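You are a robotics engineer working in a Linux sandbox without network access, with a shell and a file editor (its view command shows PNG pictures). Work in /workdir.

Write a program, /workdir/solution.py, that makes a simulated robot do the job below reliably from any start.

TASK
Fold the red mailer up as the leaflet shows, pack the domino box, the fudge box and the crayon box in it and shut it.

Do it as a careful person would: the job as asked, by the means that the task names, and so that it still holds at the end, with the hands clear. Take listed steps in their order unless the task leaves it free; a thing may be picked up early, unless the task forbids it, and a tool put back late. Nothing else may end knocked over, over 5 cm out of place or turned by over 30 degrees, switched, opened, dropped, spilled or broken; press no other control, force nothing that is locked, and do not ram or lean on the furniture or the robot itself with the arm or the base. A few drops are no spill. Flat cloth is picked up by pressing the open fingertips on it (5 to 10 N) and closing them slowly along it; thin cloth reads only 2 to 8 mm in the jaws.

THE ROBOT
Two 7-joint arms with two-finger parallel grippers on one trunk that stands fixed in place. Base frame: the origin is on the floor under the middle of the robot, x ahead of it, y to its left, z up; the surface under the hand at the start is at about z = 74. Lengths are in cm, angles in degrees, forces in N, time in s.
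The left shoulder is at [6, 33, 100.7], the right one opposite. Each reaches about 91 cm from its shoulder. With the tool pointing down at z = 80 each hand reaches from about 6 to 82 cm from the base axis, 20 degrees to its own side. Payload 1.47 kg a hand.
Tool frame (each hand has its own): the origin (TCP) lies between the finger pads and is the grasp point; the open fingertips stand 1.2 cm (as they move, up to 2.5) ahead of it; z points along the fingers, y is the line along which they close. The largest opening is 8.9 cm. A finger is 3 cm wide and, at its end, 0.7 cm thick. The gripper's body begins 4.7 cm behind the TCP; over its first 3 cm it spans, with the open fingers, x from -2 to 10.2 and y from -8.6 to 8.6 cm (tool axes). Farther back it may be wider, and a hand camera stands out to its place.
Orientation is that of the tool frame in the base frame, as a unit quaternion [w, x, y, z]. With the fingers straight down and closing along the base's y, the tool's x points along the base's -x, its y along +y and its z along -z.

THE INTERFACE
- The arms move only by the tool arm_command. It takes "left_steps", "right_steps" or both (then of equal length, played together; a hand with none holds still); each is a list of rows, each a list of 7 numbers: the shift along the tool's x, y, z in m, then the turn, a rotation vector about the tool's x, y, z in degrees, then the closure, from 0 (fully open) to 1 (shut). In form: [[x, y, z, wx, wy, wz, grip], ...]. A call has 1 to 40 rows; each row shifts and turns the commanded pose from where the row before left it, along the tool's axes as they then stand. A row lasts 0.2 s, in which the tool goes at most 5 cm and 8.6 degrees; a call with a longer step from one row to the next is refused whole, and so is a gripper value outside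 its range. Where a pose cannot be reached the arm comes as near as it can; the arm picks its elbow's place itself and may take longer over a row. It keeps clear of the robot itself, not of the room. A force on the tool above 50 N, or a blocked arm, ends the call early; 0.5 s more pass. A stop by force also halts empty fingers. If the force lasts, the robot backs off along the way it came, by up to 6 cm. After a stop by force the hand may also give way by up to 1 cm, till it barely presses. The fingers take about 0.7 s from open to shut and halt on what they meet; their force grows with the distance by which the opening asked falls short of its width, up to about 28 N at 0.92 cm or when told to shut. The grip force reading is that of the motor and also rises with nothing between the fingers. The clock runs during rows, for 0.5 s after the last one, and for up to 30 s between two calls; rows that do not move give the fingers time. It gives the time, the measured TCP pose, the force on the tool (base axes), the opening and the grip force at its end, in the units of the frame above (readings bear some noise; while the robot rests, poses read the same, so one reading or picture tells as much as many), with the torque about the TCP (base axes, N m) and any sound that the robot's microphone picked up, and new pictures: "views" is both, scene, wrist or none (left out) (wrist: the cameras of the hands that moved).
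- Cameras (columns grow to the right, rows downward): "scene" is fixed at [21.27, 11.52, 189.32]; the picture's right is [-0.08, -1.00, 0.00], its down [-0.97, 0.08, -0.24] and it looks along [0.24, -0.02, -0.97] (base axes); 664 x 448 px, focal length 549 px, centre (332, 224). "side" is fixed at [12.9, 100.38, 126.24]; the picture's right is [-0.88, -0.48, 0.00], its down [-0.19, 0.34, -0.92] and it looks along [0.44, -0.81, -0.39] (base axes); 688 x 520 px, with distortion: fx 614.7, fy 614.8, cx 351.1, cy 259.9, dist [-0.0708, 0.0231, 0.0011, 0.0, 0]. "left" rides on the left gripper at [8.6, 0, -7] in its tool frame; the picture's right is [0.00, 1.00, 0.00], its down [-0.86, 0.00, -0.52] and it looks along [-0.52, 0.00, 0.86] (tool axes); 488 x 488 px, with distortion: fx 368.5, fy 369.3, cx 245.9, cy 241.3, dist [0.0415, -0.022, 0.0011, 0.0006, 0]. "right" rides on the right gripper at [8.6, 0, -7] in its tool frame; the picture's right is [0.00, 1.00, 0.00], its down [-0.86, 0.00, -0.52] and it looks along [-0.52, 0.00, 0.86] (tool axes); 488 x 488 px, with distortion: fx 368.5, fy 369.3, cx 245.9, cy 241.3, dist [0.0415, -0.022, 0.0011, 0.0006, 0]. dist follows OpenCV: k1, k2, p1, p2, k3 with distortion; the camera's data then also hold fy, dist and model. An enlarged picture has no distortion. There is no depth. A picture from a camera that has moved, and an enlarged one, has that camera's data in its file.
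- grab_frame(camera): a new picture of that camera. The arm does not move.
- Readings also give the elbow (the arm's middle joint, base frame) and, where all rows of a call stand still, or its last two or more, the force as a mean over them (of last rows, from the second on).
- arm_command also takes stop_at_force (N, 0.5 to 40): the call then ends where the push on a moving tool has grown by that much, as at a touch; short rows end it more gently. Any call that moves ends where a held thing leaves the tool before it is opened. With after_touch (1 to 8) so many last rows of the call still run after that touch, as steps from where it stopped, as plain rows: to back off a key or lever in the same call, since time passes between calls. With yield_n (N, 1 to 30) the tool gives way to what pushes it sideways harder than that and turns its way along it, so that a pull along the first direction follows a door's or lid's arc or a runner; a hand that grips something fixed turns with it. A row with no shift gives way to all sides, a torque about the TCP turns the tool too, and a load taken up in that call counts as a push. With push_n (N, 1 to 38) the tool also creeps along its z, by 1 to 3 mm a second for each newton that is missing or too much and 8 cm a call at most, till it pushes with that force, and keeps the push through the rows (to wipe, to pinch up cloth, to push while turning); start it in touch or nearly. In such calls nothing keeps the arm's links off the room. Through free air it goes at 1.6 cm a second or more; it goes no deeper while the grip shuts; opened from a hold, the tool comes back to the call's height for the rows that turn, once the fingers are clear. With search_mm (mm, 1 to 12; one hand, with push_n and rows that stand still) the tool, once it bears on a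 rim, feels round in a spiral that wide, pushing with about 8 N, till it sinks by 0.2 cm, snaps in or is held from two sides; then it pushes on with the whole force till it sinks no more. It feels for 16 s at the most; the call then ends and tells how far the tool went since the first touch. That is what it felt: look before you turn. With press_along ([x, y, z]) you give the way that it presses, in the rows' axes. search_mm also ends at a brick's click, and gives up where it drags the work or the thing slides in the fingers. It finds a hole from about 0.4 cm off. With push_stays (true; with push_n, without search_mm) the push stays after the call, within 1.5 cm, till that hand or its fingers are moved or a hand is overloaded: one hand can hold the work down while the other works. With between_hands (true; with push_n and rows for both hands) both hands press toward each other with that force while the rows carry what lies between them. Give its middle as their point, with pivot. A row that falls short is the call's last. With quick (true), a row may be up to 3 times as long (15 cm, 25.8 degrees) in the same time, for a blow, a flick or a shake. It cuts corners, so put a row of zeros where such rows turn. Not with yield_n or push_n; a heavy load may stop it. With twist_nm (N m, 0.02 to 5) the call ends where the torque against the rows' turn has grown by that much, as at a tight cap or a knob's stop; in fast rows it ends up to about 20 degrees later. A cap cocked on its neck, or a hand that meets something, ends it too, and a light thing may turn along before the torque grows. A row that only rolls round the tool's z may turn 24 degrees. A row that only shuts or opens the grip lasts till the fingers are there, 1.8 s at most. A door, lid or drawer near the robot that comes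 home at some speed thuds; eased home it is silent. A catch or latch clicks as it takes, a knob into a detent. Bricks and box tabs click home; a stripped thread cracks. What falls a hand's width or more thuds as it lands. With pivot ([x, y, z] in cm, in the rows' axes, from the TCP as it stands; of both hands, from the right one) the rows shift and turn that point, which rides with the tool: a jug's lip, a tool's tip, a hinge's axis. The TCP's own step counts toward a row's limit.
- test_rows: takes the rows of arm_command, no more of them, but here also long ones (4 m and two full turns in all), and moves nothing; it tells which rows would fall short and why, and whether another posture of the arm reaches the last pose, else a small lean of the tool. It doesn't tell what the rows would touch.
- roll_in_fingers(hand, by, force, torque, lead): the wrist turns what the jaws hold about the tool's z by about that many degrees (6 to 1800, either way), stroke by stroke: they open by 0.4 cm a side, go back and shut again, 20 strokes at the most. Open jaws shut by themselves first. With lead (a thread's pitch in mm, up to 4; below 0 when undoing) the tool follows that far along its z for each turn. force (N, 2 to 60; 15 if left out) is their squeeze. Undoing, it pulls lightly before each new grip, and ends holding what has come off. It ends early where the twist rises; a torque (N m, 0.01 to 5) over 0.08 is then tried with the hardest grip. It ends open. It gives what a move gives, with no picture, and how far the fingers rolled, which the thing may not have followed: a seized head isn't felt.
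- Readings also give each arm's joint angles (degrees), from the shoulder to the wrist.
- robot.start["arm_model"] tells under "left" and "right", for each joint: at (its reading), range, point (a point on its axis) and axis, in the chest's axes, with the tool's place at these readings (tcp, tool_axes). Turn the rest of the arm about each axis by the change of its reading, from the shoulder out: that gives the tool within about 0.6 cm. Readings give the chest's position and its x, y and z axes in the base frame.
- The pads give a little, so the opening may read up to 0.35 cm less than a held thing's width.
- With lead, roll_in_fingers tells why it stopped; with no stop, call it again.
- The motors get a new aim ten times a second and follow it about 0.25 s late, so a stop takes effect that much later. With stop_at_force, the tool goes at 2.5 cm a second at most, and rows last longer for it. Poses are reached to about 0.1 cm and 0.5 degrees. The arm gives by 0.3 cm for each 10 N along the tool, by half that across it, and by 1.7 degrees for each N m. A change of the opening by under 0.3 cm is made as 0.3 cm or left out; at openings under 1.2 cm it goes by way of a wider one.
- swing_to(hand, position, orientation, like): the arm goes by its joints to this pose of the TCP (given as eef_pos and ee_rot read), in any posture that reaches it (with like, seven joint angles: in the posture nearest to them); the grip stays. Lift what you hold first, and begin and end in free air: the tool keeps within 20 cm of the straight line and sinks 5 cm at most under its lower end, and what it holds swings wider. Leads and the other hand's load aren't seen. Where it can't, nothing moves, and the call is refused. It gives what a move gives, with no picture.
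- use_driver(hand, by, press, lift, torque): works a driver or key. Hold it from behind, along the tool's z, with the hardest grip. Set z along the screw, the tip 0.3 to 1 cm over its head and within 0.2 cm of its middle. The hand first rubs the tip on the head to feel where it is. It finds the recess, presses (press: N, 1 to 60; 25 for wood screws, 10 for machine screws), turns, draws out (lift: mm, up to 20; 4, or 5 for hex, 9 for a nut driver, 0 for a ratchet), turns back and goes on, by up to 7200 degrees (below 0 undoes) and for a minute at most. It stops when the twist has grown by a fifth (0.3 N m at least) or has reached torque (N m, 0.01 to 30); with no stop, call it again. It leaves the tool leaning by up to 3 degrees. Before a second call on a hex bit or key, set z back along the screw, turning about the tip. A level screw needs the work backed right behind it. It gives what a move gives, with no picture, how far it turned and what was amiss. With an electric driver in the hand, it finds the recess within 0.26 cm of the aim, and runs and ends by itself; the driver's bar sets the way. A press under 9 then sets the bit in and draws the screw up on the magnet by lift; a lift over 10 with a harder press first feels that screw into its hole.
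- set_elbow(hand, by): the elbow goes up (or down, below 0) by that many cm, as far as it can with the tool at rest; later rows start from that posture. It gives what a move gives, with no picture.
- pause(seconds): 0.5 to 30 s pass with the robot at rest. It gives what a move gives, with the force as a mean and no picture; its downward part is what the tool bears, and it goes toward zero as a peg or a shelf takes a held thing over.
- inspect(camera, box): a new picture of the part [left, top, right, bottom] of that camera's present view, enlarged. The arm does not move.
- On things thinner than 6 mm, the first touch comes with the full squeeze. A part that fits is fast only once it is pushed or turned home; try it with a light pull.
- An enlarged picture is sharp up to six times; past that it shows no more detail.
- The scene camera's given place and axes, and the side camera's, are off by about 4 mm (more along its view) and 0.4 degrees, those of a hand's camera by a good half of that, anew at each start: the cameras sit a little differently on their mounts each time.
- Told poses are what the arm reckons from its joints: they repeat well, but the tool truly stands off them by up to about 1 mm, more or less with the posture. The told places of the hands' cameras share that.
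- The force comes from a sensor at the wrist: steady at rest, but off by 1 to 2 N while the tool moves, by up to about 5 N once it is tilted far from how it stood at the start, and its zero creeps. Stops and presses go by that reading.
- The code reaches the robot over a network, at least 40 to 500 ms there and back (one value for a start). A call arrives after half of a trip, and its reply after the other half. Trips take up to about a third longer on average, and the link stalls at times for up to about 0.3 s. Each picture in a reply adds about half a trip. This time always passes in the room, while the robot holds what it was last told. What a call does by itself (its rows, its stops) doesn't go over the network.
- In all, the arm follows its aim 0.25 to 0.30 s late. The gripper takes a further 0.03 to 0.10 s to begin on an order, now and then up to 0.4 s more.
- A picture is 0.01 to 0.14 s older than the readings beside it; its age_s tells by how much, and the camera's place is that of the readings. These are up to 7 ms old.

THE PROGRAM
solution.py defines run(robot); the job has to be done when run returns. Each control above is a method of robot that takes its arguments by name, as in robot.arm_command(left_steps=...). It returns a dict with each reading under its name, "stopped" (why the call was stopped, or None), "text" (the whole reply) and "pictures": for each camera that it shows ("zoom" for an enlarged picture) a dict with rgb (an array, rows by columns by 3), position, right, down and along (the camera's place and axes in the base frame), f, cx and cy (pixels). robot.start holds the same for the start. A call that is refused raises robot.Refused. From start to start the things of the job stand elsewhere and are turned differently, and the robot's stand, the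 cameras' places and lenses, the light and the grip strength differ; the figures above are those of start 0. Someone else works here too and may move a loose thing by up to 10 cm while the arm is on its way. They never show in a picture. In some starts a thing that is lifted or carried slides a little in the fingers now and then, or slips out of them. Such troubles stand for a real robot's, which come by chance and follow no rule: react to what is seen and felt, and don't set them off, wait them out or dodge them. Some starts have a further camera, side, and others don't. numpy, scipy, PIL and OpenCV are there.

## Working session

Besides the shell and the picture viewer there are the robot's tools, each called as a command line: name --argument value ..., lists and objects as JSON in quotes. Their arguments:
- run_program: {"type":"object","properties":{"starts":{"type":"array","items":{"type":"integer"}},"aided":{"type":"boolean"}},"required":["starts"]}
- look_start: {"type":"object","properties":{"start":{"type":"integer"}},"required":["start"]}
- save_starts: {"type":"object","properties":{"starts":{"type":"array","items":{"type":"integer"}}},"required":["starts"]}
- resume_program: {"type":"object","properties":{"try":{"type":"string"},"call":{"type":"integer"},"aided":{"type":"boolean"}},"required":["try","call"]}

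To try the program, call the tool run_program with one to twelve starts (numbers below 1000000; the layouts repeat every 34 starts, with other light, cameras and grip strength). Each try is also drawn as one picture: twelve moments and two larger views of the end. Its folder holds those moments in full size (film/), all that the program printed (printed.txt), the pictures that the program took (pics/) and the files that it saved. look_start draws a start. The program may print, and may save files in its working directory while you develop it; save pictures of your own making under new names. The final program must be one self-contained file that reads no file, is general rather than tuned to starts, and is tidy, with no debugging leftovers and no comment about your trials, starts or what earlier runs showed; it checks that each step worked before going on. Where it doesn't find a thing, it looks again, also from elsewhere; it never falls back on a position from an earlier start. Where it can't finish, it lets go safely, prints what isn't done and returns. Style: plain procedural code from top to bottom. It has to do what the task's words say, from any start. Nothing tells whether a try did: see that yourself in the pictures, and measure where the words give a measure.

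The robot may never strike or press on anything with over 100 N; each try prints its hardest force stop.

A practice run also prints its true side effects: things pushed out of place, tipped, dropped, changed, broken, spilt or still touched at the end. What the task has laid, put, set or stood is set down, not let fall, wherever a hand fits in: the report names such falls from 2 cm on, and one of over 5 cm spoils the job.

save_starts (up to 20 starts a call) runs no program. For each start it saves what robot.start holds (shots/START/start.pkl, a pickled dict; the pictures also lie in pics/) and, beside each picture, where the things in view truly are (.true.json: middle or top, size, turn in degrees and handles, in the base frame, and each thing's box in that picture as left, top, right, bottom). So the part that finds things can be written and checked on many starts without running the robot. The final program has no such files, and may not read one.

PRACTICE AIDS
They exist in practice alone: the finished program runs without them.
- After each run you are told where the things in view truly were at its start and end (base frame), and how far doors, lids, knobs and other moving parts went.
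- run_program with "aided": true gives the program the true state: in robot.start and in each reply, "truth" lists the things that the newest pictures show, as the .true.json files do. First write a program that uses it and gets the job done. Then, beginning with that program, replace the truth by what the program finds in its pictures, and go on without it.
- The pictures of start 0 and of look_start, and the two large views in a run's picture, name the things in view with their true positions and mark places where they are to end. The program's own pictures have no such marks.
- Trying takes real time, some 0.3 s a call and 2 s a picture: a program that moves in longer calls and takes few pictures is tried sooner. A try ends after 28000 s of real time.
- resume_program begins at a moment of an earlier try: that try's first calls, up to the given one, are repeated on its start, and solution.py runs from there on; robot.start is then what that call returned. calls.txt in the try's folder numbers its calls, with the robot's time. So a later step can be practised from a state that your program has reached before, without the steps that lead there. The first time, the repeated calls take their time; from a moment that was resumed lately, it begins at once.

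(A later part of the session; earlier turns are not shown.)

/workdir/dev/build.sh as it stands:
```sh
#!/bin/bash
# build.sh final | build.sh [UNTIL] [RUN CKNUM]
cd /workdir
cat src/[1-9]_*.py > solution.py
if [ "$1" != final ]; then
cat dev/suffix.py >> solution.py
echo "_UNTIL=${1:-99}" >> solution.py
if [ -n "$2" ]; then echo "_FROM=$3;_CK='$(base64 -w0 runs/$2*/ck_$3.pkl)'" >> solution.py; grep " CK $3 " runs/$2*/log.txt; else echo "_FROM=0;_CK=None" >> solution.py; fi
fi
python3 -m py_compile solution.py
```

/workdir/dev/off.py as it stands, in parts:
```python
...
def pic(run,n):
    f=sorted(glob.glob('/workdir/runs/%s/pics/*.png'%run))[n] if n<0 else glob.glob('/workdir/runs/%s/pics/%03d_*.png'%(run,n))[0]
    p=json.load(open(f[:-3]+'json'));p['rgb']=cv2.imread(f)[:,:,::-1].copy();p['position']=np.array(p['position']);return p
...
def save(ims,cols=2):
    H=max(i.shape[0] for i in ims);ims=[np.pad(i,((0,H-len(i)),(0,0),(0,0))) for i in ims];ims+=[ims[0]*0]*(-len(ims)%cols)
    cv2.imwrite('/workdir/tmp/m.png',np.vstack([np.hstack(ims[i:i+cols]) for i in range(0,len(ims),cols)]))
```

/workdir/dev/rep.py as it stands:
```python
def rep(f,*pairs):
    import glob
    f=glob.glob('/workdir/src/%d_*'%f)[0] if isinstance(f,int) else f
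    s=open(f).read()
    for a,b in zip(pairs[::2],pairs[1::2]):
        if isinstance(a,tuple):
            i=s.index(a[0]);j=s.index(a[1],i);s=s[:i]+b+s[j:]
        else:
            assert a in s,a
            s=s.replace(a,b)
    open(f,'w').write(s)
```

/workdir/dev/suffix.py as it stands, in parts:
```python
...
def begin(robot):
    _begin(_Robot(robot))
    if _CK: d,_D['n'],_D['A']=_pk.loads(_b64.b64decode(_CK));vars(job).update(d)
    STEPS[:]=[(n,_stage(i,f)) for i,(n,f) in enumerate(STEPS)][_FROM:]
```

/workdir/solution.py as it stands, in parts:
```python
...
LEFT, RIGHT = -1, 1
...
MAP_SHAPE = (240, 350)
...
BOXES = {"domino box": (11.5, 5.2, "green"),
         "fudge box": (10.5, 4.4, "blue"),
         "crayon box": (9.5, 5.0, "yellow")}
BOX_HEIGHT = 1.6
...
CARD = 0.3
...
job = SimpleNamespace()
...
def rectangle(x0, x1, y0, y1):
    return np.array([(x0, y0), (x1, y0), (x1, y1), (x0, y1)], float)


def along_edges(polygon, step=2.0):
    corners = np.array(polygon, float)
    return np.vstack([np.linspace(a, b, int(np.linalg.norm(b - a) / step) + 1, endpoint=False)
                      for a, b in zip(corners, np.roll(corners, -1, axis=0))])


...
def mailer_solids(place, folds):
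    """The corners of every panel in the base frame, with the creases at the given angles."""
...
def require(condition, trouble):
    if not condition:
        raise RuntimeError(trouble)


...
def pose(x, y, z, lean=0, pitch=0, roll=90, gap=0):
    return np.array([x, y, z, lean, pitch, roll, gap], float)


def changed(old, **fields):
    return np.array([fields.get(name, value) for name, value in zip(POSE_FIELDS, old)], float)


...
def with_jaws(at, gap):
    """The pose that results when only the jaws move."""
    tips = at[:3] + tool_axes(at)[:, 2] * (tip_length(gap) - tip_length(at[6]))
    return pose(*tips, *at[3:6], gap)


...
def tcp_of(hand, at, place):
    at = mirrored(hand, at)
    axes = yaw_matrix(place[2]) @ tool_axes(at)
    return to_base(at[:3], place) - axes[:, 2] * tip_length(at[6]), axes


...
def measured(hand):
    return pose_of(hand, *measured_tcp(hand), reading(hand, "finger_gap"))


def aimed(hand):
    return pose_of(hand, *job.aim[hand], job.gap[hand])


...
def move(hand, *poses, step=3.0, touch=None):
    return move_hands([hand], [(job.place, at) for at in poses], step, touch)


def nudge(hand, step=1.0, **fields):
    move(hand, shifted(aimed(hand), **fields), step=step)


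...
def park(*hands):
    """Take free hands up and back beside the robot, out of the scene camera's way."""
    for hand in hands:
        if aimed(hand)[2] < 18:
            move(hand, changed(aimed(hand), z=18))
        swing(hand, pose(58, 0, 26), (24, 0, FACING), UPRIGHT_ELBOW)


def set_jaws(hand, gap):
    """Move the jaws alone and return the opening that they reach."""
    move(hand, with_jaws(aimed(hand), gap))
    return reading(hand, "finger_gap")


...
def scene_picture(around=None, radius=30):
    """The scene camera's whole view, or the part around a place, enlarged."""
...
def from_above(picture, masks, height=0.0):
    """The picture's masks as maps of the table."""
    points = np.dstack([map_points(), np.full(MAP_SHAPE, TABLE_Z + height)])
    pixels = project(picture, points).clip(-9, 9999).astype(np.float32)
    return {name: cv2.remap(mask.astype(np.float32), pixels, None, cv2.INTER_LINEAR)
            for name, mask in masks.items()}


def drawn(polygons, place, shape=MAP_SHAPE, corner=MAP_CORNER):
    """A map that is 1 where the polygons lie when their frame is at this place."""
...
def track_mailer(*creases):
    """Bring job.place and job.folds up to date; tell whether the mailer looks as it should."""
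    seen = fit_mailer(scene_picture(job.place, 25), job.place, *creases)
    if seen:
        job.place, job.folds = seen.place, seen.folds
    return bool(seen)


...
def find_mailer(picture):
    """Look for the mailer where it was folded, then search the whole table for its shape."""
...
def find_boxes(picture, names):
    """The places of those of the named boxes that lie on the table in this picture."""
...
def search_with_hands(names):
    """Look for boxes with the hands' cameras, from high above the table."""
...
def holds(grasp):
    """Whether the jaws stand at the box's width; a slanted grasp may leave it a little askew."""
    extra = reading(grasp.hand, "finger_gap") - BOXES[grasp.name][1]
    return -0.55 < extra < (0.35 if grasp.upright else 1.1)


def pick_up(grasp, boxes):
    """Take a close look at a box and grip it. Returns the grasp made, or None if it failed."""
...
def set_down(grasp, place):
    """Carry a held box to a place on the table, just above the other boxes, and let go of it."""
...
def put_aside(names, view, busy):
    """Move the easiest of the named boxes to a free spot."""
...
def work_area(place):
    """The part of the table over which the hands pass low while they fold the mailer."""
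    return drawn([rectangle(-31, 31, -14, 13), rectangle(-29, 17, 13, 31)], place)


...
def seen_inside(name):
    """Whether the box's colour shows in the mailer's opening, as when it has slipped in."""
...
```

```bash
cd /workdir; sed -n '320,329p' runs/047_start10/calls.txt | tr '\n' ';'; echo; sed -n '211,215p' runs/045_start10/calls.txt | tr '\n' ';';echo; sed -n '242,246p' runs/046_start10/calls.txt | tr '\n' ';'; grep -h "^327\|^326" runs/047_start10/log.txt | cut -c1-400;  grep -h "^214 " runs/045_start10/log.txt | cut -c1-300
```

```text
320 665.1 s arm_command;321 666.4 s arm_command;322 667.6 s arm_command;323 669.9 s arm_command;324 670.1 s inspect;325 674.5 s arm_command;326 678.4 s arm_command;327 679.9 s arm_command;328 684.1 s arm_command;329 685.0 s arm_command;
211 470.5 s arm_command;212 471.8 s arm_command;213 477.3 s arm_command;214 478.1 s arm_command;215 479.4 s arm_command;
242 528.0 s arm_command;243 529.3 s arm_command;244 530.7 s arm_command;245 531.5 s arm_command;246 534.0 s arm_command;327 pack_boxes:1156>lower_into_m:1124  |r[-0.  -0.1  3.5] g3.8 F[-1  1  0] M[-0.  -0.4] 0 t0 
214 put_aside:725>set_down:691  |r[-0.   0.   3.2] g4.0 F[0 0 0] 
```

```bash
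cd /workdir; cat > tmp/e.py <<'EOF'
import sys; sys.path.insert(0,'dev')
from rep import rep
rep(3,'''    vacant = np.ones(MAP_SHAPE)
''','''    vacant = 1 - drawn([rectangle(-9.5, 9.5, -6.5, 15)], job.mailer) * bool(job.folds)
''',
('''    for _ in range(3):
        picture = scene_picture()''','    table = from_above(picture, colour'),
'''    for _ in range(3):
        picture = scene_picture()
        mailer = find_mailer(picture)
        if mailer is not None:
            break
    require(mailer is not None, "the mailer can't be found")
    job.mailer = mailer
    boxes = find_boxes(picture, names)
''',
'mailer=mailer, boxes=boxes,','boxes=boxes,',
'''def survey(names):
    """Look over the table with the hands parked: the mailer, the named boxes and free room."""
''','''def survey(names):
    """Park the hands and look over the table for the mailer, the named boxes and free room."""
    park(LEFT, RIGHT)
''')
rep(5,'view.mailer','job.mailer','''        park(LEFT, RIGHT)
        view = survey(list(BOXES))
''','''        view = survey(list(BOXES))
        view.boxes.update(search_with_hands([name for name in BOXES if name not in view.boxes]))
''')
rep(4,'z = 0.55 + 1.25','z = 0.4 + 1.4',
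'def plan_grasp(','''def clear_of_mailer(hand, at, place):
    """Whether the open gripper stays off the folded mailer."""
    if not job.folds or np.linalg.norm(place[:2] - job.mailer[:2]) > 30:
        return True
    position, axes = tcp_of(hand, at, place)
    points = np.vstack([along_edges(solid) for solid in mailer_solids(job.mailer, job.folds)])
    x, y, z = ((points - position) @ axes).T
    in_fingers = (abs(x) < 2.5) & (abs(y) < np.minimum(9, at[6] / 2 + 3 - 0.8 * z))
    in_body = (z < -4.5) & (x > -4.5) & (x < 11) & (abs(y) < 5.5)
    return not (in_fingers | in_body).any()


def plan_grasp(''',
'''                and (not best or cost < best.cost)):
''','''                and (not best or cost < best.cost)
                and clear_of_mailer(hand, with_jaws(grip, gap), place)):
''',
'that is in reach and clear of the other boxes."""','that is in reach and clear of other things."""')
rep(7,('def lower_into_mailer','def seen_inside'),
'''def lower_into_mailer(grasp, layer):
    """Set a held box down on what the mailer holds already. Tells whether it got there."""
    hand = grasp.hand
    above = pose(0, -0.1, 9.2, gap=job.gap[hand])
    way_in = [changed(above, x=26, y=-6, z=3), changed(above, x=19, y=-4, z=3),
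              changed(above, x=16.5, y=-4), changed(above, y=-4), above]
    rest = grasp.grip[2] + CARD + layer * BOX_HEIGHT
    deepest = max(rest, 2.3)  # there the fingers' linkage meets the walls
    nudge(hand, z=2.5)
    job.place = job.mailer
    move(hand, way_in[0], step=2)
    if holds(grasp) and track_mailer():
        move(hand, *way_in[1:], changed(above, z=deepest + 1.5), step=2.5)
        if holds(grasp):
            move(hand, changed(above, z=rest - 0.6), step=0.3, touch=5)
        if holds(grasp) and measured(hand)[2] < deepest + 0.8:
            set_jaws(hand, BOXES[grasp.name][1] + 0.5)
            way_out = changed(aimed(hand), z=12)
            move(hand, way_out, changed(way_out, y=-5), changed(way_out, x=24, y=-5), step=2)
            return True
        move(hand, *way_in[::-1], step=2)
    set_down(grasp, grasp.place)
    return False


''',
('def pack_boxes','def over_ridge'),
'''def pack_boxes():
    """Stack the boxes in the mailer, the largest first."""
    for layer, name in enumerate(BOXES):
        for _ in range(8):
            view = survey(list(BOXES)[layer:])
            if name not in view.boxes:
                if seen_inside(name):
                    break
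                view.boxes.update(search_with_hands([name]))
                require(name in view.boxes, f"the {name} can't be found")
            grasp = plan_grasp(name, view.boxes)
            if grasp and grasp.upright:
                grasp = pick_up(grasp, view.boxes)
                if grasp and lower_into_mailer(grasp, layer):
                    break
            else:
                put_aside([name] if grasp else list(view.boxes), view, work_area(job.mailer))
        else:
            require(False, f"the {name} doesn't go in")


''',
'''    park(LEFT, RIGHT)
    job.place = survey([]).mailer
''','''    survey([])
    job.place = job.mailer
''')
EOF
python3 tmp/e.py;  dev/build.sh 99 045_start10 8;  sed -i 's/;vars(job).update(d)/;vars(job).update(d,mailer=d["place"])/' solution.py
```

```text
200 CK 8 t 451.4
```

resume_program --try "045_start10" --call 200 --aided true

```text
start 10: the program ran to its end; ended at 671 s after 107 calls; force stops 0; side effects: none; picture: runs/048_start10/film.png
truly, at the start (base frame, cm): red mailer middle [55.3, 8.5, 74.1], turned -87.0 degrees; domino box middle [73.2, -34.3, 74.8], turned 5.0 degrees; red mailer inside top [55.7, 8.6, 74.3], turned -87.0 degrees; fudge box middle [70.4, 32.0, 74.8], turned -129.0 degrees; crayon box middle [84.9, -9.7, 74.8], turned -89.0 degrees; red mailer left front ear middle [46.1, 18.4, 74.1], turned to -0.0 degrees (shut 90.0, open 0.0); red mailer left outer wall middle [54.7, 20.5, 74.1], turned to -0.0 degrees (shut 90.0, open 0.0); red mailer left wall top middle [54.5, 24.5, 74.1], turned to 0.0 degrees (shut 90.0, open 0.0); red mailer left inner wall middle [54.3, 28.4, 74.1], turned to 0.0 degrees (shut 90.0, open 0.0); red mailer right front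 ear middle [47.2, -2.2, 74.1], turned to -0.0 degrees (shut 90.0, open 0.0); red mailer right inner wall middle [56.3, -11.3, 74.1], turned to 0.0 degrees (shut 90.0, open 0.0); red mailer front wall middle [46.5, 8.1, 74.1], turned to -0.0 degrees (shut 90.0, open 0.0); red mailer right wall top middle [56.1, -7.4, 74.1], turned to 0.0 degrees (shut 90.0, open 0.0); red mailer right outer wall middle [55.9, -3.5, 74.1], turned to -0.0 degrees (shut 90.0, open 0.0); red mailer left back ear middle [63.4, 19.2, 74.1], turned to 0.0 degrees (shut 90.0, open 0.0); red mailer back wall middle [64.1, 9.0, 74.1], turned to -0.0 degrees (shut 90.0, open 0.0)
truly, at the end (base frame, cm): red mailer middle [49.5, 0.1, 74.1], turned -88.0 degrees; domino box middle [49.9, 0.1, 75.1], turned 92.0 degrees; red mailer inside top [49.9, 0.1, 74.3], turned -88.0 degrees; fudge box middle [49.8, -0.1, 76.7], turned 92.0 degrees; crayon box middle [49.9, 0.0, 78.3], turned -87.0 degrees
truly, parts that move: red mailer left front ear turns from 90 (shut) to 0 (open) degrees: -0 at the start, -0 to -0 on the way, -0 at the end; red mailer left outer wall turns from 90 (shut) to 0 (open) degrees: -0 at the start, -0 to 90.3 on the way, 89.6 at the end; red mailer left wall top turns from 90 (shut) to 0 (open) degrees: 0 at the start, 0 to 92.1 on the way, 92 at the end; red mailer left inner wall turns from 90 (shut) to 0 (open) degrees: 0 at the start, 0 to 87.5 on the way, 87.4 at the end; red mailer right front ear turns from 90 (shut) to 0 (open) degrees: -0 at the start, -0 to 89.5 on the way, 89.5 at the end; red mailer right inner wall turns from 90 (shut) to 0 (open) degrees: 0 at the start, 0 to 87 on the way, 87 at the end; red mailer front wall turns from 90 (shut) to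 0 (open) degrees: -0 at the start, -0 to 89.9 on the way, 89.3 at the end; red mailer right wall top turns from 90 (shut) to 0 (open) degrees: 0 at the start, 0 to 93.2 on the way, 92.4 at the end
The mailer is folded, packed and shut.
```

```bash
cd /workdir; python3 dev/sum.py 48; sed -n '/===== shut/,$p' runs/048_start10/log.txt | sed 's/  */ /g' | cut -c1-150
```

```text
## 048_start10 The mailer is folded, packed and shut. 
  282 CK 9 t 606.7 .1,.5,0 .1,.5,0 .1,.5,0 .0,.5,0 .0,.5,0 .1,.5,1 .0,.5,0 .0,.5,1
  302 CK 10 t 662.9 .0,.5,1 .0,.5,1 -.1,-.2,1 -.1,-.2,1 -.1,-.2,1 -.1,-.2,1 -.1,-.2,1
282 ===== shut_lid
283 survey:618>park:321 SW |l[ 59. -23.3 26. ] g4.9 F[0 0 0] M[-0. -0.5] -1 t0 
284 survey:618>park:320 |r[24. -5. 18.2] g5.5 F[-1 0 0] M[-0. -0.5] -1 t0 
285 survey:618>park:321 SW |r[ 56.8 -28.5 26.1] g5.5 F[-1 0 0] M[-0. -0.5] -1 t0 
287 fit [ 49.9 0.1 -87.4 -39.7 50.2] len67 sh0.98 err[0.04, 0.53] 0.6
288 fit [ 49.9 0.1 -87.4 -39.7 50.2] len68 sh0.98 err[0.04, 0.53] 0.6
289 shut_lid:1205 |l[ 7.9 -1. 10. ] g0.0 F[1 1 0] M[-0. -0.5] -1 t0 
290 shut_lid:1206 |l[ 7.8 -1. 8. ] g0.0 F[ 1 -3 13] M[-0. -0.5] -1 t0 
291 shut_lid:1210 |r[ 0.9 15.9 18.8] g5.2 F[-1 0 0] M[-0. -0.4] -1 t0 
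293 shut_lid:1211 |r[ 1. -1.5 9.7] g5.0 F[ 0 -2 2] M[-0. -0.4] -1 t0 L55 T122
294 shut_lid:1212 |r[ 0. -3.6 6.7] g5.9 F[0 0 2] M[-0. -0.4] -1 t0 L90 T90 rT92 rI87
295 shut_lid:1213 |r[ 0. -3.7 12.6] g5.9 F[-1 0 0] M[-0. -0.4] -1 t0 B91
296 shut_lid:1214 |l[ 7.9 -1.1 12.3] g0.0 F[0 1 0] M[-0. -0.4] -1 t0 
297 shut_lid:1215>park:320 |l[ 7.9 -1. 17.9] g0.0 F[0 1 0] M[-0. -0.4] -1 t0 
298 shut_lid:1215>park:321 SW |l[ 59. -23.4 26. ] g0.0 F[0 0 0] M[-0. -0.4] -1 t0 
299 shut_lid:1215>park:320 |r[ 0. -3.7 18. ] g5.9 F[0 1 0] M[-0. -0.4] -1 t0 
300 shut_lid:1215>park:321 SW |r[ 56.8 -28.5 25.9] g5.9 F[-1 1 0] M[-0. -0.4] -1 t0 
301 shut_lid:1217 |r[15.9 0.1 12. ] g8.9 F[-1 0 0] M[-0. -0.4] -1 t0 
302 fit [ 49.3 0.2 -87.4 122.4 90. ] len56 sh0.90 err[-0.07, -0.23] 0.6
302 fit [ 49.3 0.2 -87.2 115. 90. ] len57 sh0.92 err[-0.07, -0.22] 0.8
302 fit [ 49.3 0.2 -87.4 122.4 90. ] len56 sh0.90 err[-0.07, -0.23] 0.6
302 fit [ 49.3 0.2 -87.4 122.4 80. ] len56 sh0.90 err[-0.07, -0.23] 0.6
302 fit [ 49.3 0.2 -87.4 122.4 100. ] len56 sh0.90 err[-0.07, -0.23] 0.6
302 CK 10 t 662.9
303 withdraw:1253>park:321 SW |l[ 59.1 -23.3 26. ] g0.0 F[0 0 0] M[-0. -0.4] -1 t0 
304 release:1248>let_go:331 |r[16. 0. 12.] g8.9 F[-1 0 0] M[-0. -0.4] -1 t0 
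305 release:1248>let_go:332 |r[24.2 0. 15.7] g8.9 F[-1 0 -1] M[-0. -0.4] -1 t0 
306 withdraw:1253>park:320 |r[24.2 0. 17.9] g8.9 F[-1 0 -1] M[-0. -0.4] -1 t0 
307 withdraw:1253>park:321 SW |r[ 56.9 -28.5 26. ] g8.9 F[-1 0 0] M[-0. -0.4] -1 t0 
```

```bash
cd /workdir; cat > tmp/t2.py <<'EOF'
exec(open('dev/off.py').read())
R='048_start10';f=cv2.imread('runs/%s/film.png'%R)
save([cv2.resize(pic(R,-1)['rgb'][:,:,::-1],(600,600)),cv2.resize(f[700:900,160:360],(600,600))])
EOF
python3 tmp/t2.py
```

```text
(no output)
```

View /workdir/tmp/m.png

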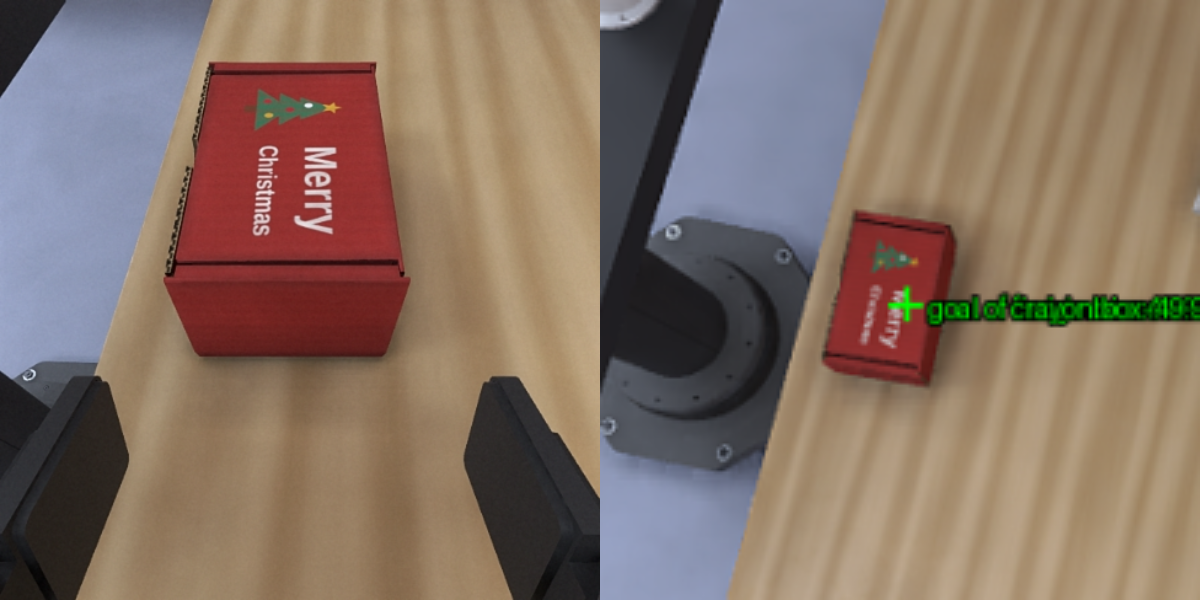

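```bash
cd /workdir; dev/build.sh 99; nproc
```

```text
2
```

run_program --starts '[1,17,18,21,24,29]' --aided true

```text
start 1: the program ran to its end; ended at 125 s after 65 calls; force stops 1, the hardest at 50 N; side effects: none; picture: runs/049_start1/film.png
truly, at the start (base frame, cm): red mailer middle [38.3, 5.7, 74.1], turned -86.0 degrees; domino box middle [58.8, -34.5, 74.8], turned 57.0 degrees; red mailer inside top [38.7, 5.7, 74.3], turned -86.0 degrees; fudge box middle [52.0, 35.5, 74.8], turned -50.0 degrees; crayon box middle [57.6, -18.3, 74.8], turned 158.0 degrees; red mailer left back ear middle [46.2, 16.5, 74.1], turned to 0.0 degrees (shut 90.0, open 0.0); red mailer left outer wall middle [37.5, 17.6, 74.1], turned to -0.0 degrees (shut 90.0, open 0.0); red mailer left wall top middle [37.2, 21.6, 74.1], turned to 0.0 degrees (shut 90.0, open 0.0); red mailer left inner wall middle [36.9, 25.5, 74.1], turned to 0.0 degrees (shut 90.0, open 0.0); red mailer back wall middle [47.1, 6.3, 74.1], turned to -0.0 degrees (shut 90.0, open 0.0); red mailer right inner wall middle [39.7, -14.2, 74.1], turned to 0.0 degrees (shut 90.0, open 0.0); red mailer left lid wing middle [54.9, 16.7, 74.1], turned to 0.0 degrees (shut 90.0, open 0.0); red mailer right wall top middle [39.5, -10.3, 74.1], turned to 0.0 degrees (shut 90.0, open 0.0); red mailer left front ear middle [29.0, 15.3, 74.1], turned to -0.0 degrees (shut 90.0, open 0.0); red mailer right outer wall middle [39.2, -6.3, 74.1], turned to -0.0 degrees (shut 90.0, open 0.0); red mailer lid middle [55.7, 6.9, 74.1], turned to -0.0 degrees (shut 90.0, open 0.0)
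truly, at the end (base frame, cm): red mailer middle [38.3, 5.7, 74.1], turned -86.0 degrees; domino box middle [50.0, -39.9, 74.8], turned 90.0 degrees; red mailer inside top [38.7, 5.7, 74.3], turned -86.0 degrees; fudge box middle [50.0, 40.0, 74.8], turned 0.0 degrees; crayon box middle [59.5, -39.9, 74.8], turned -90.0 degrees
truly, parts that move: red mailer left back ear turns from 90 (shut) to 0 (open) degrees: 0 at the start, 0 to 0 on the way, 0 at the end; red mailer left outer wall turns from 90 (shut) to 0 (open) degrees: -0 at the start, -0 to -0 on the way, -0 at the end; red mailer left wall top turns from 90 (shut) to 0 (open) degrees: 0 at the start, 0 to 0 on the way, 0 at the end; red mailer left inner wall turns from 90 (shut) to 0 (open) degrees: 0 at the start, 0 to 0 on the way, 0 at the end; red mailer back wall turns from 90 (shut) to 0 (open) degrees: -0 at the start, -0 to -0 on the way, -0 at the end; red mailer right inner wall turns from 90 (shut) to 0 (open) degrees: 0 at the start, 0 to 0 on the way, 0 at the end; red mailer left lid wing turns from 90 (shut) to 0 (open) degrees: 0 at the start, 0 to 0 on the way, 0 at the end; red mailer right wall top turns from 90 (shut) to 0 (open) degrees: 0 at the start, 0 to 0 on the way, 0 at the end
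Stopped: stopped in row 3 (right hand): the force on the tool passed its limit at 50 N (the readings are from after the stop); the commanded pose is now the measured one.
Not done: laying the blank ready, raising the front wall, raising the back wall, folding the ears in, closing the left wall, closing the right wall, folding the lid's wings, folding the tuck flap, packing the boxes, shutting the lid

start 17: the program ran to its end; ended at 198 s after 81 calls; force stops 1, the hardest at 50 N; side effects: none; picture: runs/049_start17/film.png
truly, at the start (base frame, cm): red mailer middle [44.8, 6.5, 74.1], turned 143.0 degrees; domino box middle [49.3, -34.3, 74.8], turned 4.0 degrees; red mailer inside top [44.5, 6.1, 74.3], turned 143.0 degrees; fudge box middle [64.6, 32.4, 74.8], turned -178.0 degrees; crayon box middle [70.6, -18.6, 74.8], turned -96.0 degrees; red mailer left lid wing middle [42.3, -13.4, 74.1], turned to 0.0 degrees (shut 90.0, open 0.0); red mailer right front ear middle [41.7, 19.5, 74.1], turned to -0.0 degrees (shut 90.0, open 0.0); red mailer front wall middle [50.0, 13.5, 74.1], turned to -0.0 degrees (shut 90.0, open 0.0); red mailer right outer wall middle [35.1, 13.6, 74.1], turned to -0.0 degrees (shut 90.0, open 0.0); red mailer left back ear middle [47.8, -6.6, 74.1], turned to 0.0 degrees (shut 90.0, open 0.0); red mailer right wall top middle [31.9, 16.0, 74.1], turned to -0.0 degrees (shut 90.0, open 0.0); red mailer lid middle [34.3, -7.5, 74.1], turned to -0.0 degrees (shut 90.0, open 0.0); red mailer tuck flap middle [29.4, -14.2, 74.1], turned to -0.0 degrees (shut 90.0, open 0.0); red mailer right inner wall middle [28.8, 18.3, 74.1], turned to -0.0 degrees (shut 90.0, open 0.0); red mailer back wall middle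 [39.5, -0.6, 74.1], turned to -0.0 degrees (shut 90.0, open 0.0); red mailer right back ear middle [31.4, 5.7, 74.1], turned to 0.0 degrees (shut 90.0, open 0.0)
truly, at the end (base frame, cm): red mailer middle [44.8, 6.5, 74.1], turned 143.0 degrees; domino box middle [49.3, -34.3, 74.8], turned 4.0 degrees; red mailer inside top [44.5, 6.1, 74.3], turned 143.0 degrees; fudge box middle [50.0, 40.3, 74.8], turned 90.0 degrees; crayon box middle [50.0, -45.0, 74.8], turned -180.0 degrees
truly, parts that move: red mailer left lid wing turns from 90 (shut) to 0 (open) degrees: 0 at the start, 0 to 0 on the way, 0 at the end; red mailer right front ear turns from 90 (shut) to 0 (open) degrees: -0 at the start, -0 to -0 on the way, -0 at the end; red mailer front wall turns from 90 (shut) to 0 (open) degrees: -0 at the start, -0 to -0 on the way, -0 at the end; red mailer right outer wall turns from 90 (shut) to 0 (open) degrees: -0 at the start, -0 to -0 on the way, -0 at the end; red mailer left back ear turns from 90 (shut) to 0 (open) degrees: 0 at the start, 0 to 0 on the way, 0 at the end; red mailer right wall top turns from 90 (shut) to 0 (open) degrees: -0 at the start, -0 to -0 on the way, -0 at the end; red mailer lid turns from 90 (shut) to 0 (open) degrees: -0 at the start, -0 to -0 on the way, -0 at the end; red mailer tuck flap turns from 90 (shut) to 0 (open) degrees: -0 at the start, -0 to -0 on the way, -0 at the end
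Stopped: stopped in row 21 (left hand): the force on the tool passed its limit at 50 N (the readings are from after the stop); the commanded pose is now the measured one.
Not done: laying the blank ready, raising the front wall, raising the back wall, folding the ears in, closing the left wall, closing the right wall, folding the lid's wings, folding the tuck flap, packing the boxes, shutting the lid

start 18: the program ran to its end; ended at 483 s after 163 calls; force stops 0; side effects: none; picture: runs/049_start18/film.png
truly, at the start (base frame, cm): red mailer middle [43.6, 12.0, 74.1], turned 56.0 degrees; domino box middle [31.9, -15.1, 74.8], turned 107.0 degrees; red mailer inside top [43.3, 12.2, 74.3], turned 56.0 degrees; fudge box middle [41.9, 46.1, 74.8], turned 154.0 degrees; crayon box middle [40.8, -14.4, 74.8], turned 97.0 degrees; red mailer right back ear middle [42.2, 25.3, 74.1], turned to 0.0 degrees (shut 90.0, open 0.0); red mailer right lid wing middle [34.8, 29.9, 74.1], turned to 0.0 degrees (shut 90.0, open 0.0); red mailer back wall middle [36.3, 16.9, 74.1], turned to -0.0 degrees (shut 90.0, open 0.0); red mailer lid middle [29.2, 21.7, 74.1], turned to -0.0 degrees (shut 90.0, open 0.0); red mailer right outer wall middle [50.3, 21.9, 74.1], turned to -0.0 degrees (shut 90.0, open 0.0); red mailer right wall top middle [52.6, 25.2, 74.1], turned to 0.0 degrees (shut 90.0, open 0.0); red mailer right inner wall middle [54.7, 28.5, 74.1], turned to 0.0 degrees (shut 90.0, open 0.0); red mailer tuck flap middle [22.3, 26.3, 74.1], turned to -0.0 degrees (shut 90.0, open 0.0); red mailer left back ear middle [30.7, 8.3, 74.1], turned to 0.0 degrees (shut 90.0, open 0.0); red mailer left lid wing middle [23.7, 13.5, 74.1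], turned to 0.0 degrees (shut 90.0, open 0.0); red mailer right front ear middle [56.5, 15.7, 74.1], turned to -0.0 degrees (shut 90.0, open 0.0)
truly, at the end (base frame, cm): red mailer middle [48.0, 0.9, 74.1], turned -89.0 degrees; domino box middle [64.0, -35.1, 74.8], turned 90.0 degrees; red mailer inside top [48.4, 0.9, 74.3], turned -89.0 degrees; fudge box middle [41.9, 46.1, 74.8], turned 154.0 degrees; crayon box middle [47.4, -36.0, 74.8], turned 0.0 degrees
truly, parts that move: red mailer right back ear turns from 90 (shut) to 0 (open) degrees: 0 at the start, -1.1 to 164.3 on the way, 86 at the end; red mailer right lid wing turns from 90 (shut) to 0 (open) degrees: 0 at the start, 0 to 0.1 on the way, 0.1 at the end; red mailer back wall turns from 90 (shut) to 0 (open) degrees: -0 at the start, -0 to 90.9 on the way, 90.8 at the end; red mailer lid turns from 90 (shut) to 0 (open) degrees: -0 at the start, -0.3 to 10 on the way, 1.3 at the end; red mailer right outer wall turns from 90 (shut) to 0 (open) degrees: -0 at the start, -0.1 to 2.5 on the way, 0.2 at the end; red mailer right wall top turns from 90 (shut) to 0 (open) degrees: 0 at the start, 0 to 1.1 on the way, 0.1 at the end; red mailer right inner wall turns from 90 (shut) to 0 (open) degrees: 0 at the start, 0 to 0 on the way, -0 at the end; red mailer tuck flap turns from 90 (shut) to 0 (open) degrees: -0 at the start, -0 to 1.9 on the way, 1.2 at the end
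Stopped: the mailer isn't as it should be.
Not done: closing the right wall, folding the lid's wings, folding the tuck flap, packing the boxes, shutting the lid

start 21: the program ran to its end; ended at 674 s after 299 calls; force stops 0; side effects: none; picture: runs/049_start21/film.png
truly, at the start (base frame, cm): red mailer middle [63.8, 19.0, 74.1], turned 179.0 degrees; domino box middle [44.3, -15.4, 74.8], turned -47.0 degrees; red mailer inside top [63.8, 18.6, 74.3], turned 179.0 degrees; fudge box middle [65.7, 45.0, 74.8], turned -3.0 degrees; crayon box middle [68.4, -24.0, 74.8], turned -154.0 degrees; red mailer right lid wing middle [53.7, 1.8, 74.1], turned to 0.0 degrees (shut 90.0, open 0.0); red mailer tuck flap middle [63.4, -6.7, 74.1], turned to -0.0 degrees (shut 90.0, open 0.0); red mailer right inner wall middle [43.9, 19.2, 74.1], turned to 0.0 degrees (shut 90.0, open 0.0); red mailer lid middle [63.6, 1.5, 74.1], turned to -0.0 degrees (shut 90.0, open 0.0); red mailer right wall top middle [47.8, 19.2, 74.1], turned to 0.0 degrees (shut 90.0, open 0.0); red mailer right front ear middle [53.7, 27.8, 74.1], turned to -0.0 degrees (shut 90.0, open 0.0); red mailer right outer wall middle [51.8, 19.1, 74.1], turned to -0.0 degrees (shut 90.0, open 0.0); red mailer right back ear middle [53.4, 10.5, 74.1], turned to 0.0 degrees (shut 90.0, open 0.0); red mailer back wall middle [63.7, 10.1, 74.1], turned to -0.0 degrees (shut 90.0, open 0.0); red mailer left lid wing middle [73.4, 1.5, 74.1], turned to 0.0 degrees (shut 90.0, open 0.0); red mailer front wall middle [63.9, 27.7, 74.1], turned to 0.0 degrees (shut 90.0, open 0.0)
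truly, at the end (base frame, cm): red mailer middle [48.3, 0.5, 74.1], turned -89.0 degrees; domino box middle [48.3, 0.5, 75.1], turned 91.0 degrees; red mailer inside top [48.7, 0.5, 74.3], turned -89.0 degrees; fudge box middle [48.3, 0.6, 76.7], turned -89.0 degrees; crayon box middle [48.3, 0.3, 78.3], turned -89.0 degrees
truly, parts that move: red mailer right lid wing turns from 90 (shut) to 0 (open) degrees: 0 at the start, 0 to 172 on the way, 93.8 at the end; red mailer tuck flap turns from 90 (shut) to 0 (open) degrees: -0 at the start, -0.7 to 108.9 on the way, 88.2 at the end; red mailer right inner wall turns from 90 (shut) to 0 (open) degrees: 0 at the start, 0 to 107 on the way, 88.1 at the end; red mailer lid turns from 90 (shut) to 0 (open) degrees: -0 at the start, -79.8 to 91.5 on the way, 91.5 at the end; red mailer right wall top turns from 90 (shut) to 0 (open) degrees: 0 at the start, 0 to 98.3 on the way, 91.4 at the end; red mailer right front ear turns from 90 (shut) to 0 (open) degrees: -0 at the start, -0.3 to 172 on the way, 89.5 at the end; red mailer right outer wall turns from 90 (shut) to 0 (open) degrees: -0 at the start, -0.2 to 90.5 on the way, 89.6 at the end; red mailer right back ear turns from 90 (shut) to 0 (open) degrees: 0 at the start, -1.2 to 166.6 on the way, 89.5 at the end
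The mailer is folded, packed and shut.

start 24: the program ran to its end; ended at 368 s after 131 calls; force stops 1, the hardest at 57 N; side effects: none; picture: runs/049_start24/film.png
truly, at the start (base frame, cm): red mailer middle [47.2, 7.1, 74.1], turned -61.0 degrees; domino box middle [56.7, -21.5, 74.8], turned -175.0 degrees; red mailer inside top [47.5, 7.3, 74.3], turned -61.0 degrees; fudge box middle [49.7, 47.5, 74.8], turned -47.0 degrees; crayon box middle [77.3, -5.9, 74.8], turned 115.0 degrees; red mailer left lid wing middle [57.6, 24.1, 74.1], turned to 0.0 degrees (shut 90.0, open 0.0); red mailer left back ear middle [49.8, 20.3, 74.1], turned to 0.0 degrees (shut 90.0, open 0.0); red mailer lid middle [62.5, 15.5, 74.1], turned to -0.0 degrees (shut 90.0, open 0.0); red mailer tuck flap middle [69.7, 19.4, 74.1], turned to -0.0 degrees (shut 90.0, open 0.0); red mailer right wall top middle [54.8, -6.9, 74.1], turned to 0.0 degrees (shut 90.0, open 0.0); red mailer right inner wall middle [56.7, -10.3, 74.1], turned to 0.0 degrees (shut 90.0, open 0.0); red mailer right outer wall middle [52.9, -3.4, 74.1], turned to -0.0 degrees (shut 90.0, open 0.0); red mailer right front ear middle [44.5, -6.1, 74.1], turned to -0.0 degrees (shut 90.0, open 0.0); red mailer back wall middle [54.9, 11.3, 74.1], turned to -0.0 degrees (shut 90.0, open 0.0); red mailer left wall top middle [39.5, 21.1, 74.1], turned to 0.0 degrees (shut 90.0, open 0.0); red mailer left outer wall middle [41.4, 17.6, 74.1], turned to -0.0 degrees (shut 90.0, open 0.0)
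truly, at the end (base frame, cm): red mailer middle [46.0, -5.5, 74.1], turned -80.0 degrees; domino box middle [49.9, -36.5, 74.8], turned -180.0 degrees; red mailer inside top [46.4, -5.4, 74.3], turned -80.0 degrees; fudge box middle [49.7, 47.5, 74.8], turned -47.0 degrees; crayon box middle [58.9, 35.0, 74.8], turned -180.0 degrees
truly, parts that move: red mailer left lid wing turns from 90 (shut) to 0 (open) degrees: 0 at the start, -3 to 0.1 on the way, -1 at the end; red mailer left back ear turns from 90 (shut) to 0 (open) degrees: 0 at the start, -1.1 to 172 on the way, 89.6 at the end; red mailer lid turns from 90 (shut) to 0 (open) degrees: -0 at the start, -0.6 to 10.2 on the way, -0.5 at the end; red mailer tuck flap turns from 90 (shut) to 0 (open) degrees: -0 at the start, -0 to 2 on the way, 1.2 at the end; red mailer right wall top turns from 90 (shut) to 0 (open) degrees: 0 at the start, 0 to 0.5 on the way, 0.4 at the end; red mailer right inner wall turns from 90 (shut) to 0 (open) degrees: 0 at the start, 0 to 0 on the way, -0 at the end; red mailer right outer wall turns from 90 (shut) to 0 (open) degrees: -0 at the start, -0.1 to 5.1 on the way, 0.5 at the end; red mailer right front ear turns from 90 (shut) to 0 (open) degrees: -0 at the start, -0.6 to 172 on the way, 90.3 at the end
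Stopped: stopped in row 4 (left hand): the force on the tool passed its limit at 57 N (the readings are from after the stop); the commanded pose is now the measured one.
Not done: closing the left wall, closing the right wall, folding the lid's wings, folding the tuck flap, packing the boxes, shutting the lid

start 29: the program ran to its end; ended at 645 s after 293 calls; force stops 0; side effects: none; picture: runs/049_start29/film.png
truly, at the start (base frame, cm): red mailer middle [41.2, 9.7, 74.1], turned -128.0 degrees; domino box middle [54.8, -26.1, 74.8], turned 39.0 degrees; red mailer inside top [41.6, 9.4, 74.3], turned -128.0 degrees; fudge box middle [50.6, 44.1, 74.8], turned 14.0 degrees; crayon box middle [80.1, -17.1, 74.8], turned 100.0 degrees; red mailer right lid wing middle [48.9, -8.8, 74.1], turned to 0.0 degrees (shut 90.0, open 0.0); red mailer right back ear middle [41.8, -3.8, 74.1], turned to 0.0 degrees (shut 90.0, open 0.0); red mailer lid middle [55.0, -1.0, 74.1], turned to -0.0 degrees (shut 90.0, open 0.0); red mailer back wall middle [48.2, 4.3, 74.1], turned to -0.0 degrees (shut 90.0, open 0.0); red mailer left front ear middle [40.7, 23.1, 74.1], turned to -0.0 degrees (shut 90.0, open 0.0); red mailer right outer wall middle [33.9, 0.2, 74.1], turned to -0.0 degrees (shut 90.0, open 0.0); red mailer right wall top middle [31.4, -3.0, 74.1], turned to -0.0 degrees (shut 90.0, open 0.0); red mailer right inner wall middle [29.1, -6.0, 74.1], turned to -0.0 degrees (shut 90.0, open 0.0); red mailer tuck flap middle [61.6, -6.1, 74.1], turned to -0.0 degrees (shut 90.0, open 0.0); red mailer front wall middle [34.3, 15.0, 74.1], turned to 0.0 degrees (shut 90.0, open 0.0); red mailer left outer wall middle [48.6, 19.1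, 74.1], turned to -0.0 degrees (shut 90.0, open 0.0)
truly, at the end (base frame, cm): red mailer middle [48.4, 0.7, 74.1], turned -85.0 degrees; domino box middle [48.4, 1.0, 75.1], turned 96.0 degrees; red mailer inside top [48.8, 0.8, 74.3], turned -85.0 degrees; fudge box middle [48.4, 0.9, 76.7], turned -84.0 degrees; crayon box middle [48.3, 1.1, 78.3], turned 96.0 degrees
truly, parts that move: red mailer right lid wing turns from 90 (shut) to 0 (open) degrees: 0 at the start, 0 to 172 on the way, 94.3 at the end; red mailer right back ear turns from 90 (shut) to 0 (open) degrees: 0 at the start, -1.2 to 164.9 on the way, 89.5 at the end; red mailer lid turns from 90 (shut) to 0 (open) degrees: -0 at the start, -79.3 to 89.3 on the way, 89.3 at the end; red mailer back wall turns from 90 (shut) to 0 (open) degrees: -0 at the start, -0 to 90.9 on the way, 90.9 at the end; red mailer left front ear turns from 90 (shut) to 0 (open) degrees: -0 at the start, -0.4 to 171.6 on the way, 89.5 at the end; red mailer right outer wall turns from 90 (shut) to 0 (open) degrees: -0 at the start, -0.1 to 90.3 on the way, 89.6 at the end; red mailer right wall top turns from 90 (shut) to 0 (open) degrees: -0 at the start, -0 to 99.1 on the way, 92 at the end; red mailer right inner wall turns from 90 (shut) to 0 (open) degrees: -0 at the start, -0 to 109.8 on the way, 87.4 at the end
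The mailer is folded, packed and shut.
```

```bash
cd /workdir; python3 dev/sum.py 49 | cut -c1-170
```

```text
## 049_start1 Stopped: stopped in row 3 (right hand): the force on the tool passed its limit at 50 N (th
57 FAIL stopped in row 3 (right hand): the force on the tool passed its limit at 50 N (the readings are from after the stop); the commanded pose is now the measured one
57 slide_blank:816 |l[15.1 8.7 -0.] g0.0 F[0 -1 1] |r[15.1 -8.7 -0.] g0.0 F[0 0 1] M[-0.4 0.7] 0 stopped in row 3 (right hand): the force on the tool passed its limit at 
## 049_start17 Stopped: stopped in row 21 (left hand): the force on the tool passed its limit at 50 N (th
73 FAIL stopped in row 21 (left hand): the force on the tool passed its limit at 50 N (the readings are from after the stop); the commanded pose is now the measured one
73 slide_blank:814 |l[15.4 8.9 -0.] g0.0 F[0 0 0] |r[15.4 -8.9 0.1] g0.0 F[0 -1 0] M[-0.2 0.] -0 stopped in row 21 (left hand): the force on the tool passed its limit at 
## 049_start18 Stopped: the mailer isn't as it should be. Not done: closing the right wall, folding the l
  63 CK 1 t 181.5 -.2,1.1,0
  76 CK 2 t 218.9 -.1,.0,0
  96 CK 3 t 294.6 -.1,-.0,0 -.1,.0,0
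  131 CK 4 t 408.2 -.1,.1,0 -.1,.1,0 -.1,.0,0
  154 CK 5 t 464.9 -.0,.0,0(.69) -.0,.0,0(.69) -.1,.0,0(.69)
156 FAIL the mailer isn't as it should be
## 049_start21 The mailer is folded, packed and shut. 
  56 CK 1 t 129.9 -.3,-.7,-0
  68 CK 2 t 156.8 -.0,.0,-0
  89 CK 3 t 223.6 .0,.0,0 -.1,-.0,0
  125 CK 4 t 320.5 -.0,.0,0 -.0,.1,0 -.1,.0,0
  150 CK 5 t 368.3 .0,-.0,0(.73) .0,-.0,0(.73) .0,-.0,0(.73)
  183 CK 6 t 419.9 .1,-.3,1(.65) .0,-.3,1(.78) .0,-.3,1(.78) .0,-.3,1(.78)
  208 CK 7 t 481.5 .1,-.3,0(.72) .0,.0,0 -.1,-.3,-1
  223 CK 8 t 513.1 .1,.1,-0
  273 CK 9 t 613.1 .1,.1,0 .1,.1,0 .1,.1,0 .1,.1,0 .1,.1,0 .1,.1,-0
  294 CK 10 t 667.5 .1,.1,0 .1,.1,0 -.0,-.2,0
## 049_start24 Stopped: stopped in row 4 (left hand): the force on the tool passed its limit at 57 N (the
  47 CK 1 t 113.0 .7,-.1,1
  58 CK 2 t 143.4 -.1,-.2,1
  79 CK 3 t 217.6 -.1,-.2,1 -.1,-.2,0(.67) -.1,-.2,0(.66) -.2,-.1,0
  115 CK 4 t 329.4 -.2,-.1,0 -.2,-.2,1 -.1,-.2,1 -.1,-.2,1 -.1,-.2,1
121 close_side:1015 |l[13.3 0.9 12.9] g4.4 F[32 3 15] M[1.7 0.3] -2 t5 rfe96 rbe96 rO5 lO50 lT14 lI22
123 FAIL stopped in row 4 (left hand): the force on the tool passed its limit at 57 N (the readings are from after the stop); the commanded pose is now the measured one
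123 close_side:1019 |l[6.5 0.3 9.2] g6.7 F[1 0 1] M[0.1 0.2] -0 lO78 lI12 stopped in row 4 (left hand): the force on the tool passed its limit at 57 N (the readings are f
## 049_start29 The mailer is folded, packed and shut. 
  47 CK 1 t 96.4 .8,.3,0
  60 CK 2 t 125.0 -.0,.0,0
  80 CK 3 t 190.6 -.1,-.0,1 -.1,.0,0
  116 CK 4 t 285.9 -.2,.1,0 -.2,.1,0 -.1,.1,1
  135 CK 5 t 324.2 -.2,-.1,0(.73) -.2,-.1,0(.73) -.2,-.1,0(.73)
  165 CK 6 t 375.5 .0,-1.0,3(.67) -.1,-.2,2(.74) -.1,-.2,2(.74) -.1,-.2,2(.74)
  189 CK 7 t 435.7 -.0,-.3,2(.64) -.2,-.0,1 -.3,-.5,-0
  204 CK 8 t 466.7 -.1,.1,0
  267 CK 9 t 582.3 -.1,.1,0 -.1,.1,0 -.1,.1,0 -.1,.1,1 -.1,.1,1 -.1,.1,1 -.1,.1,1
  288 CK 10 t 637.0 -.0,.1,1 -.0,.1,1 .3,-.1,1 .3,-.1,1 .3,-.1,1 .3,-.1,1 .3,-.1,1
```

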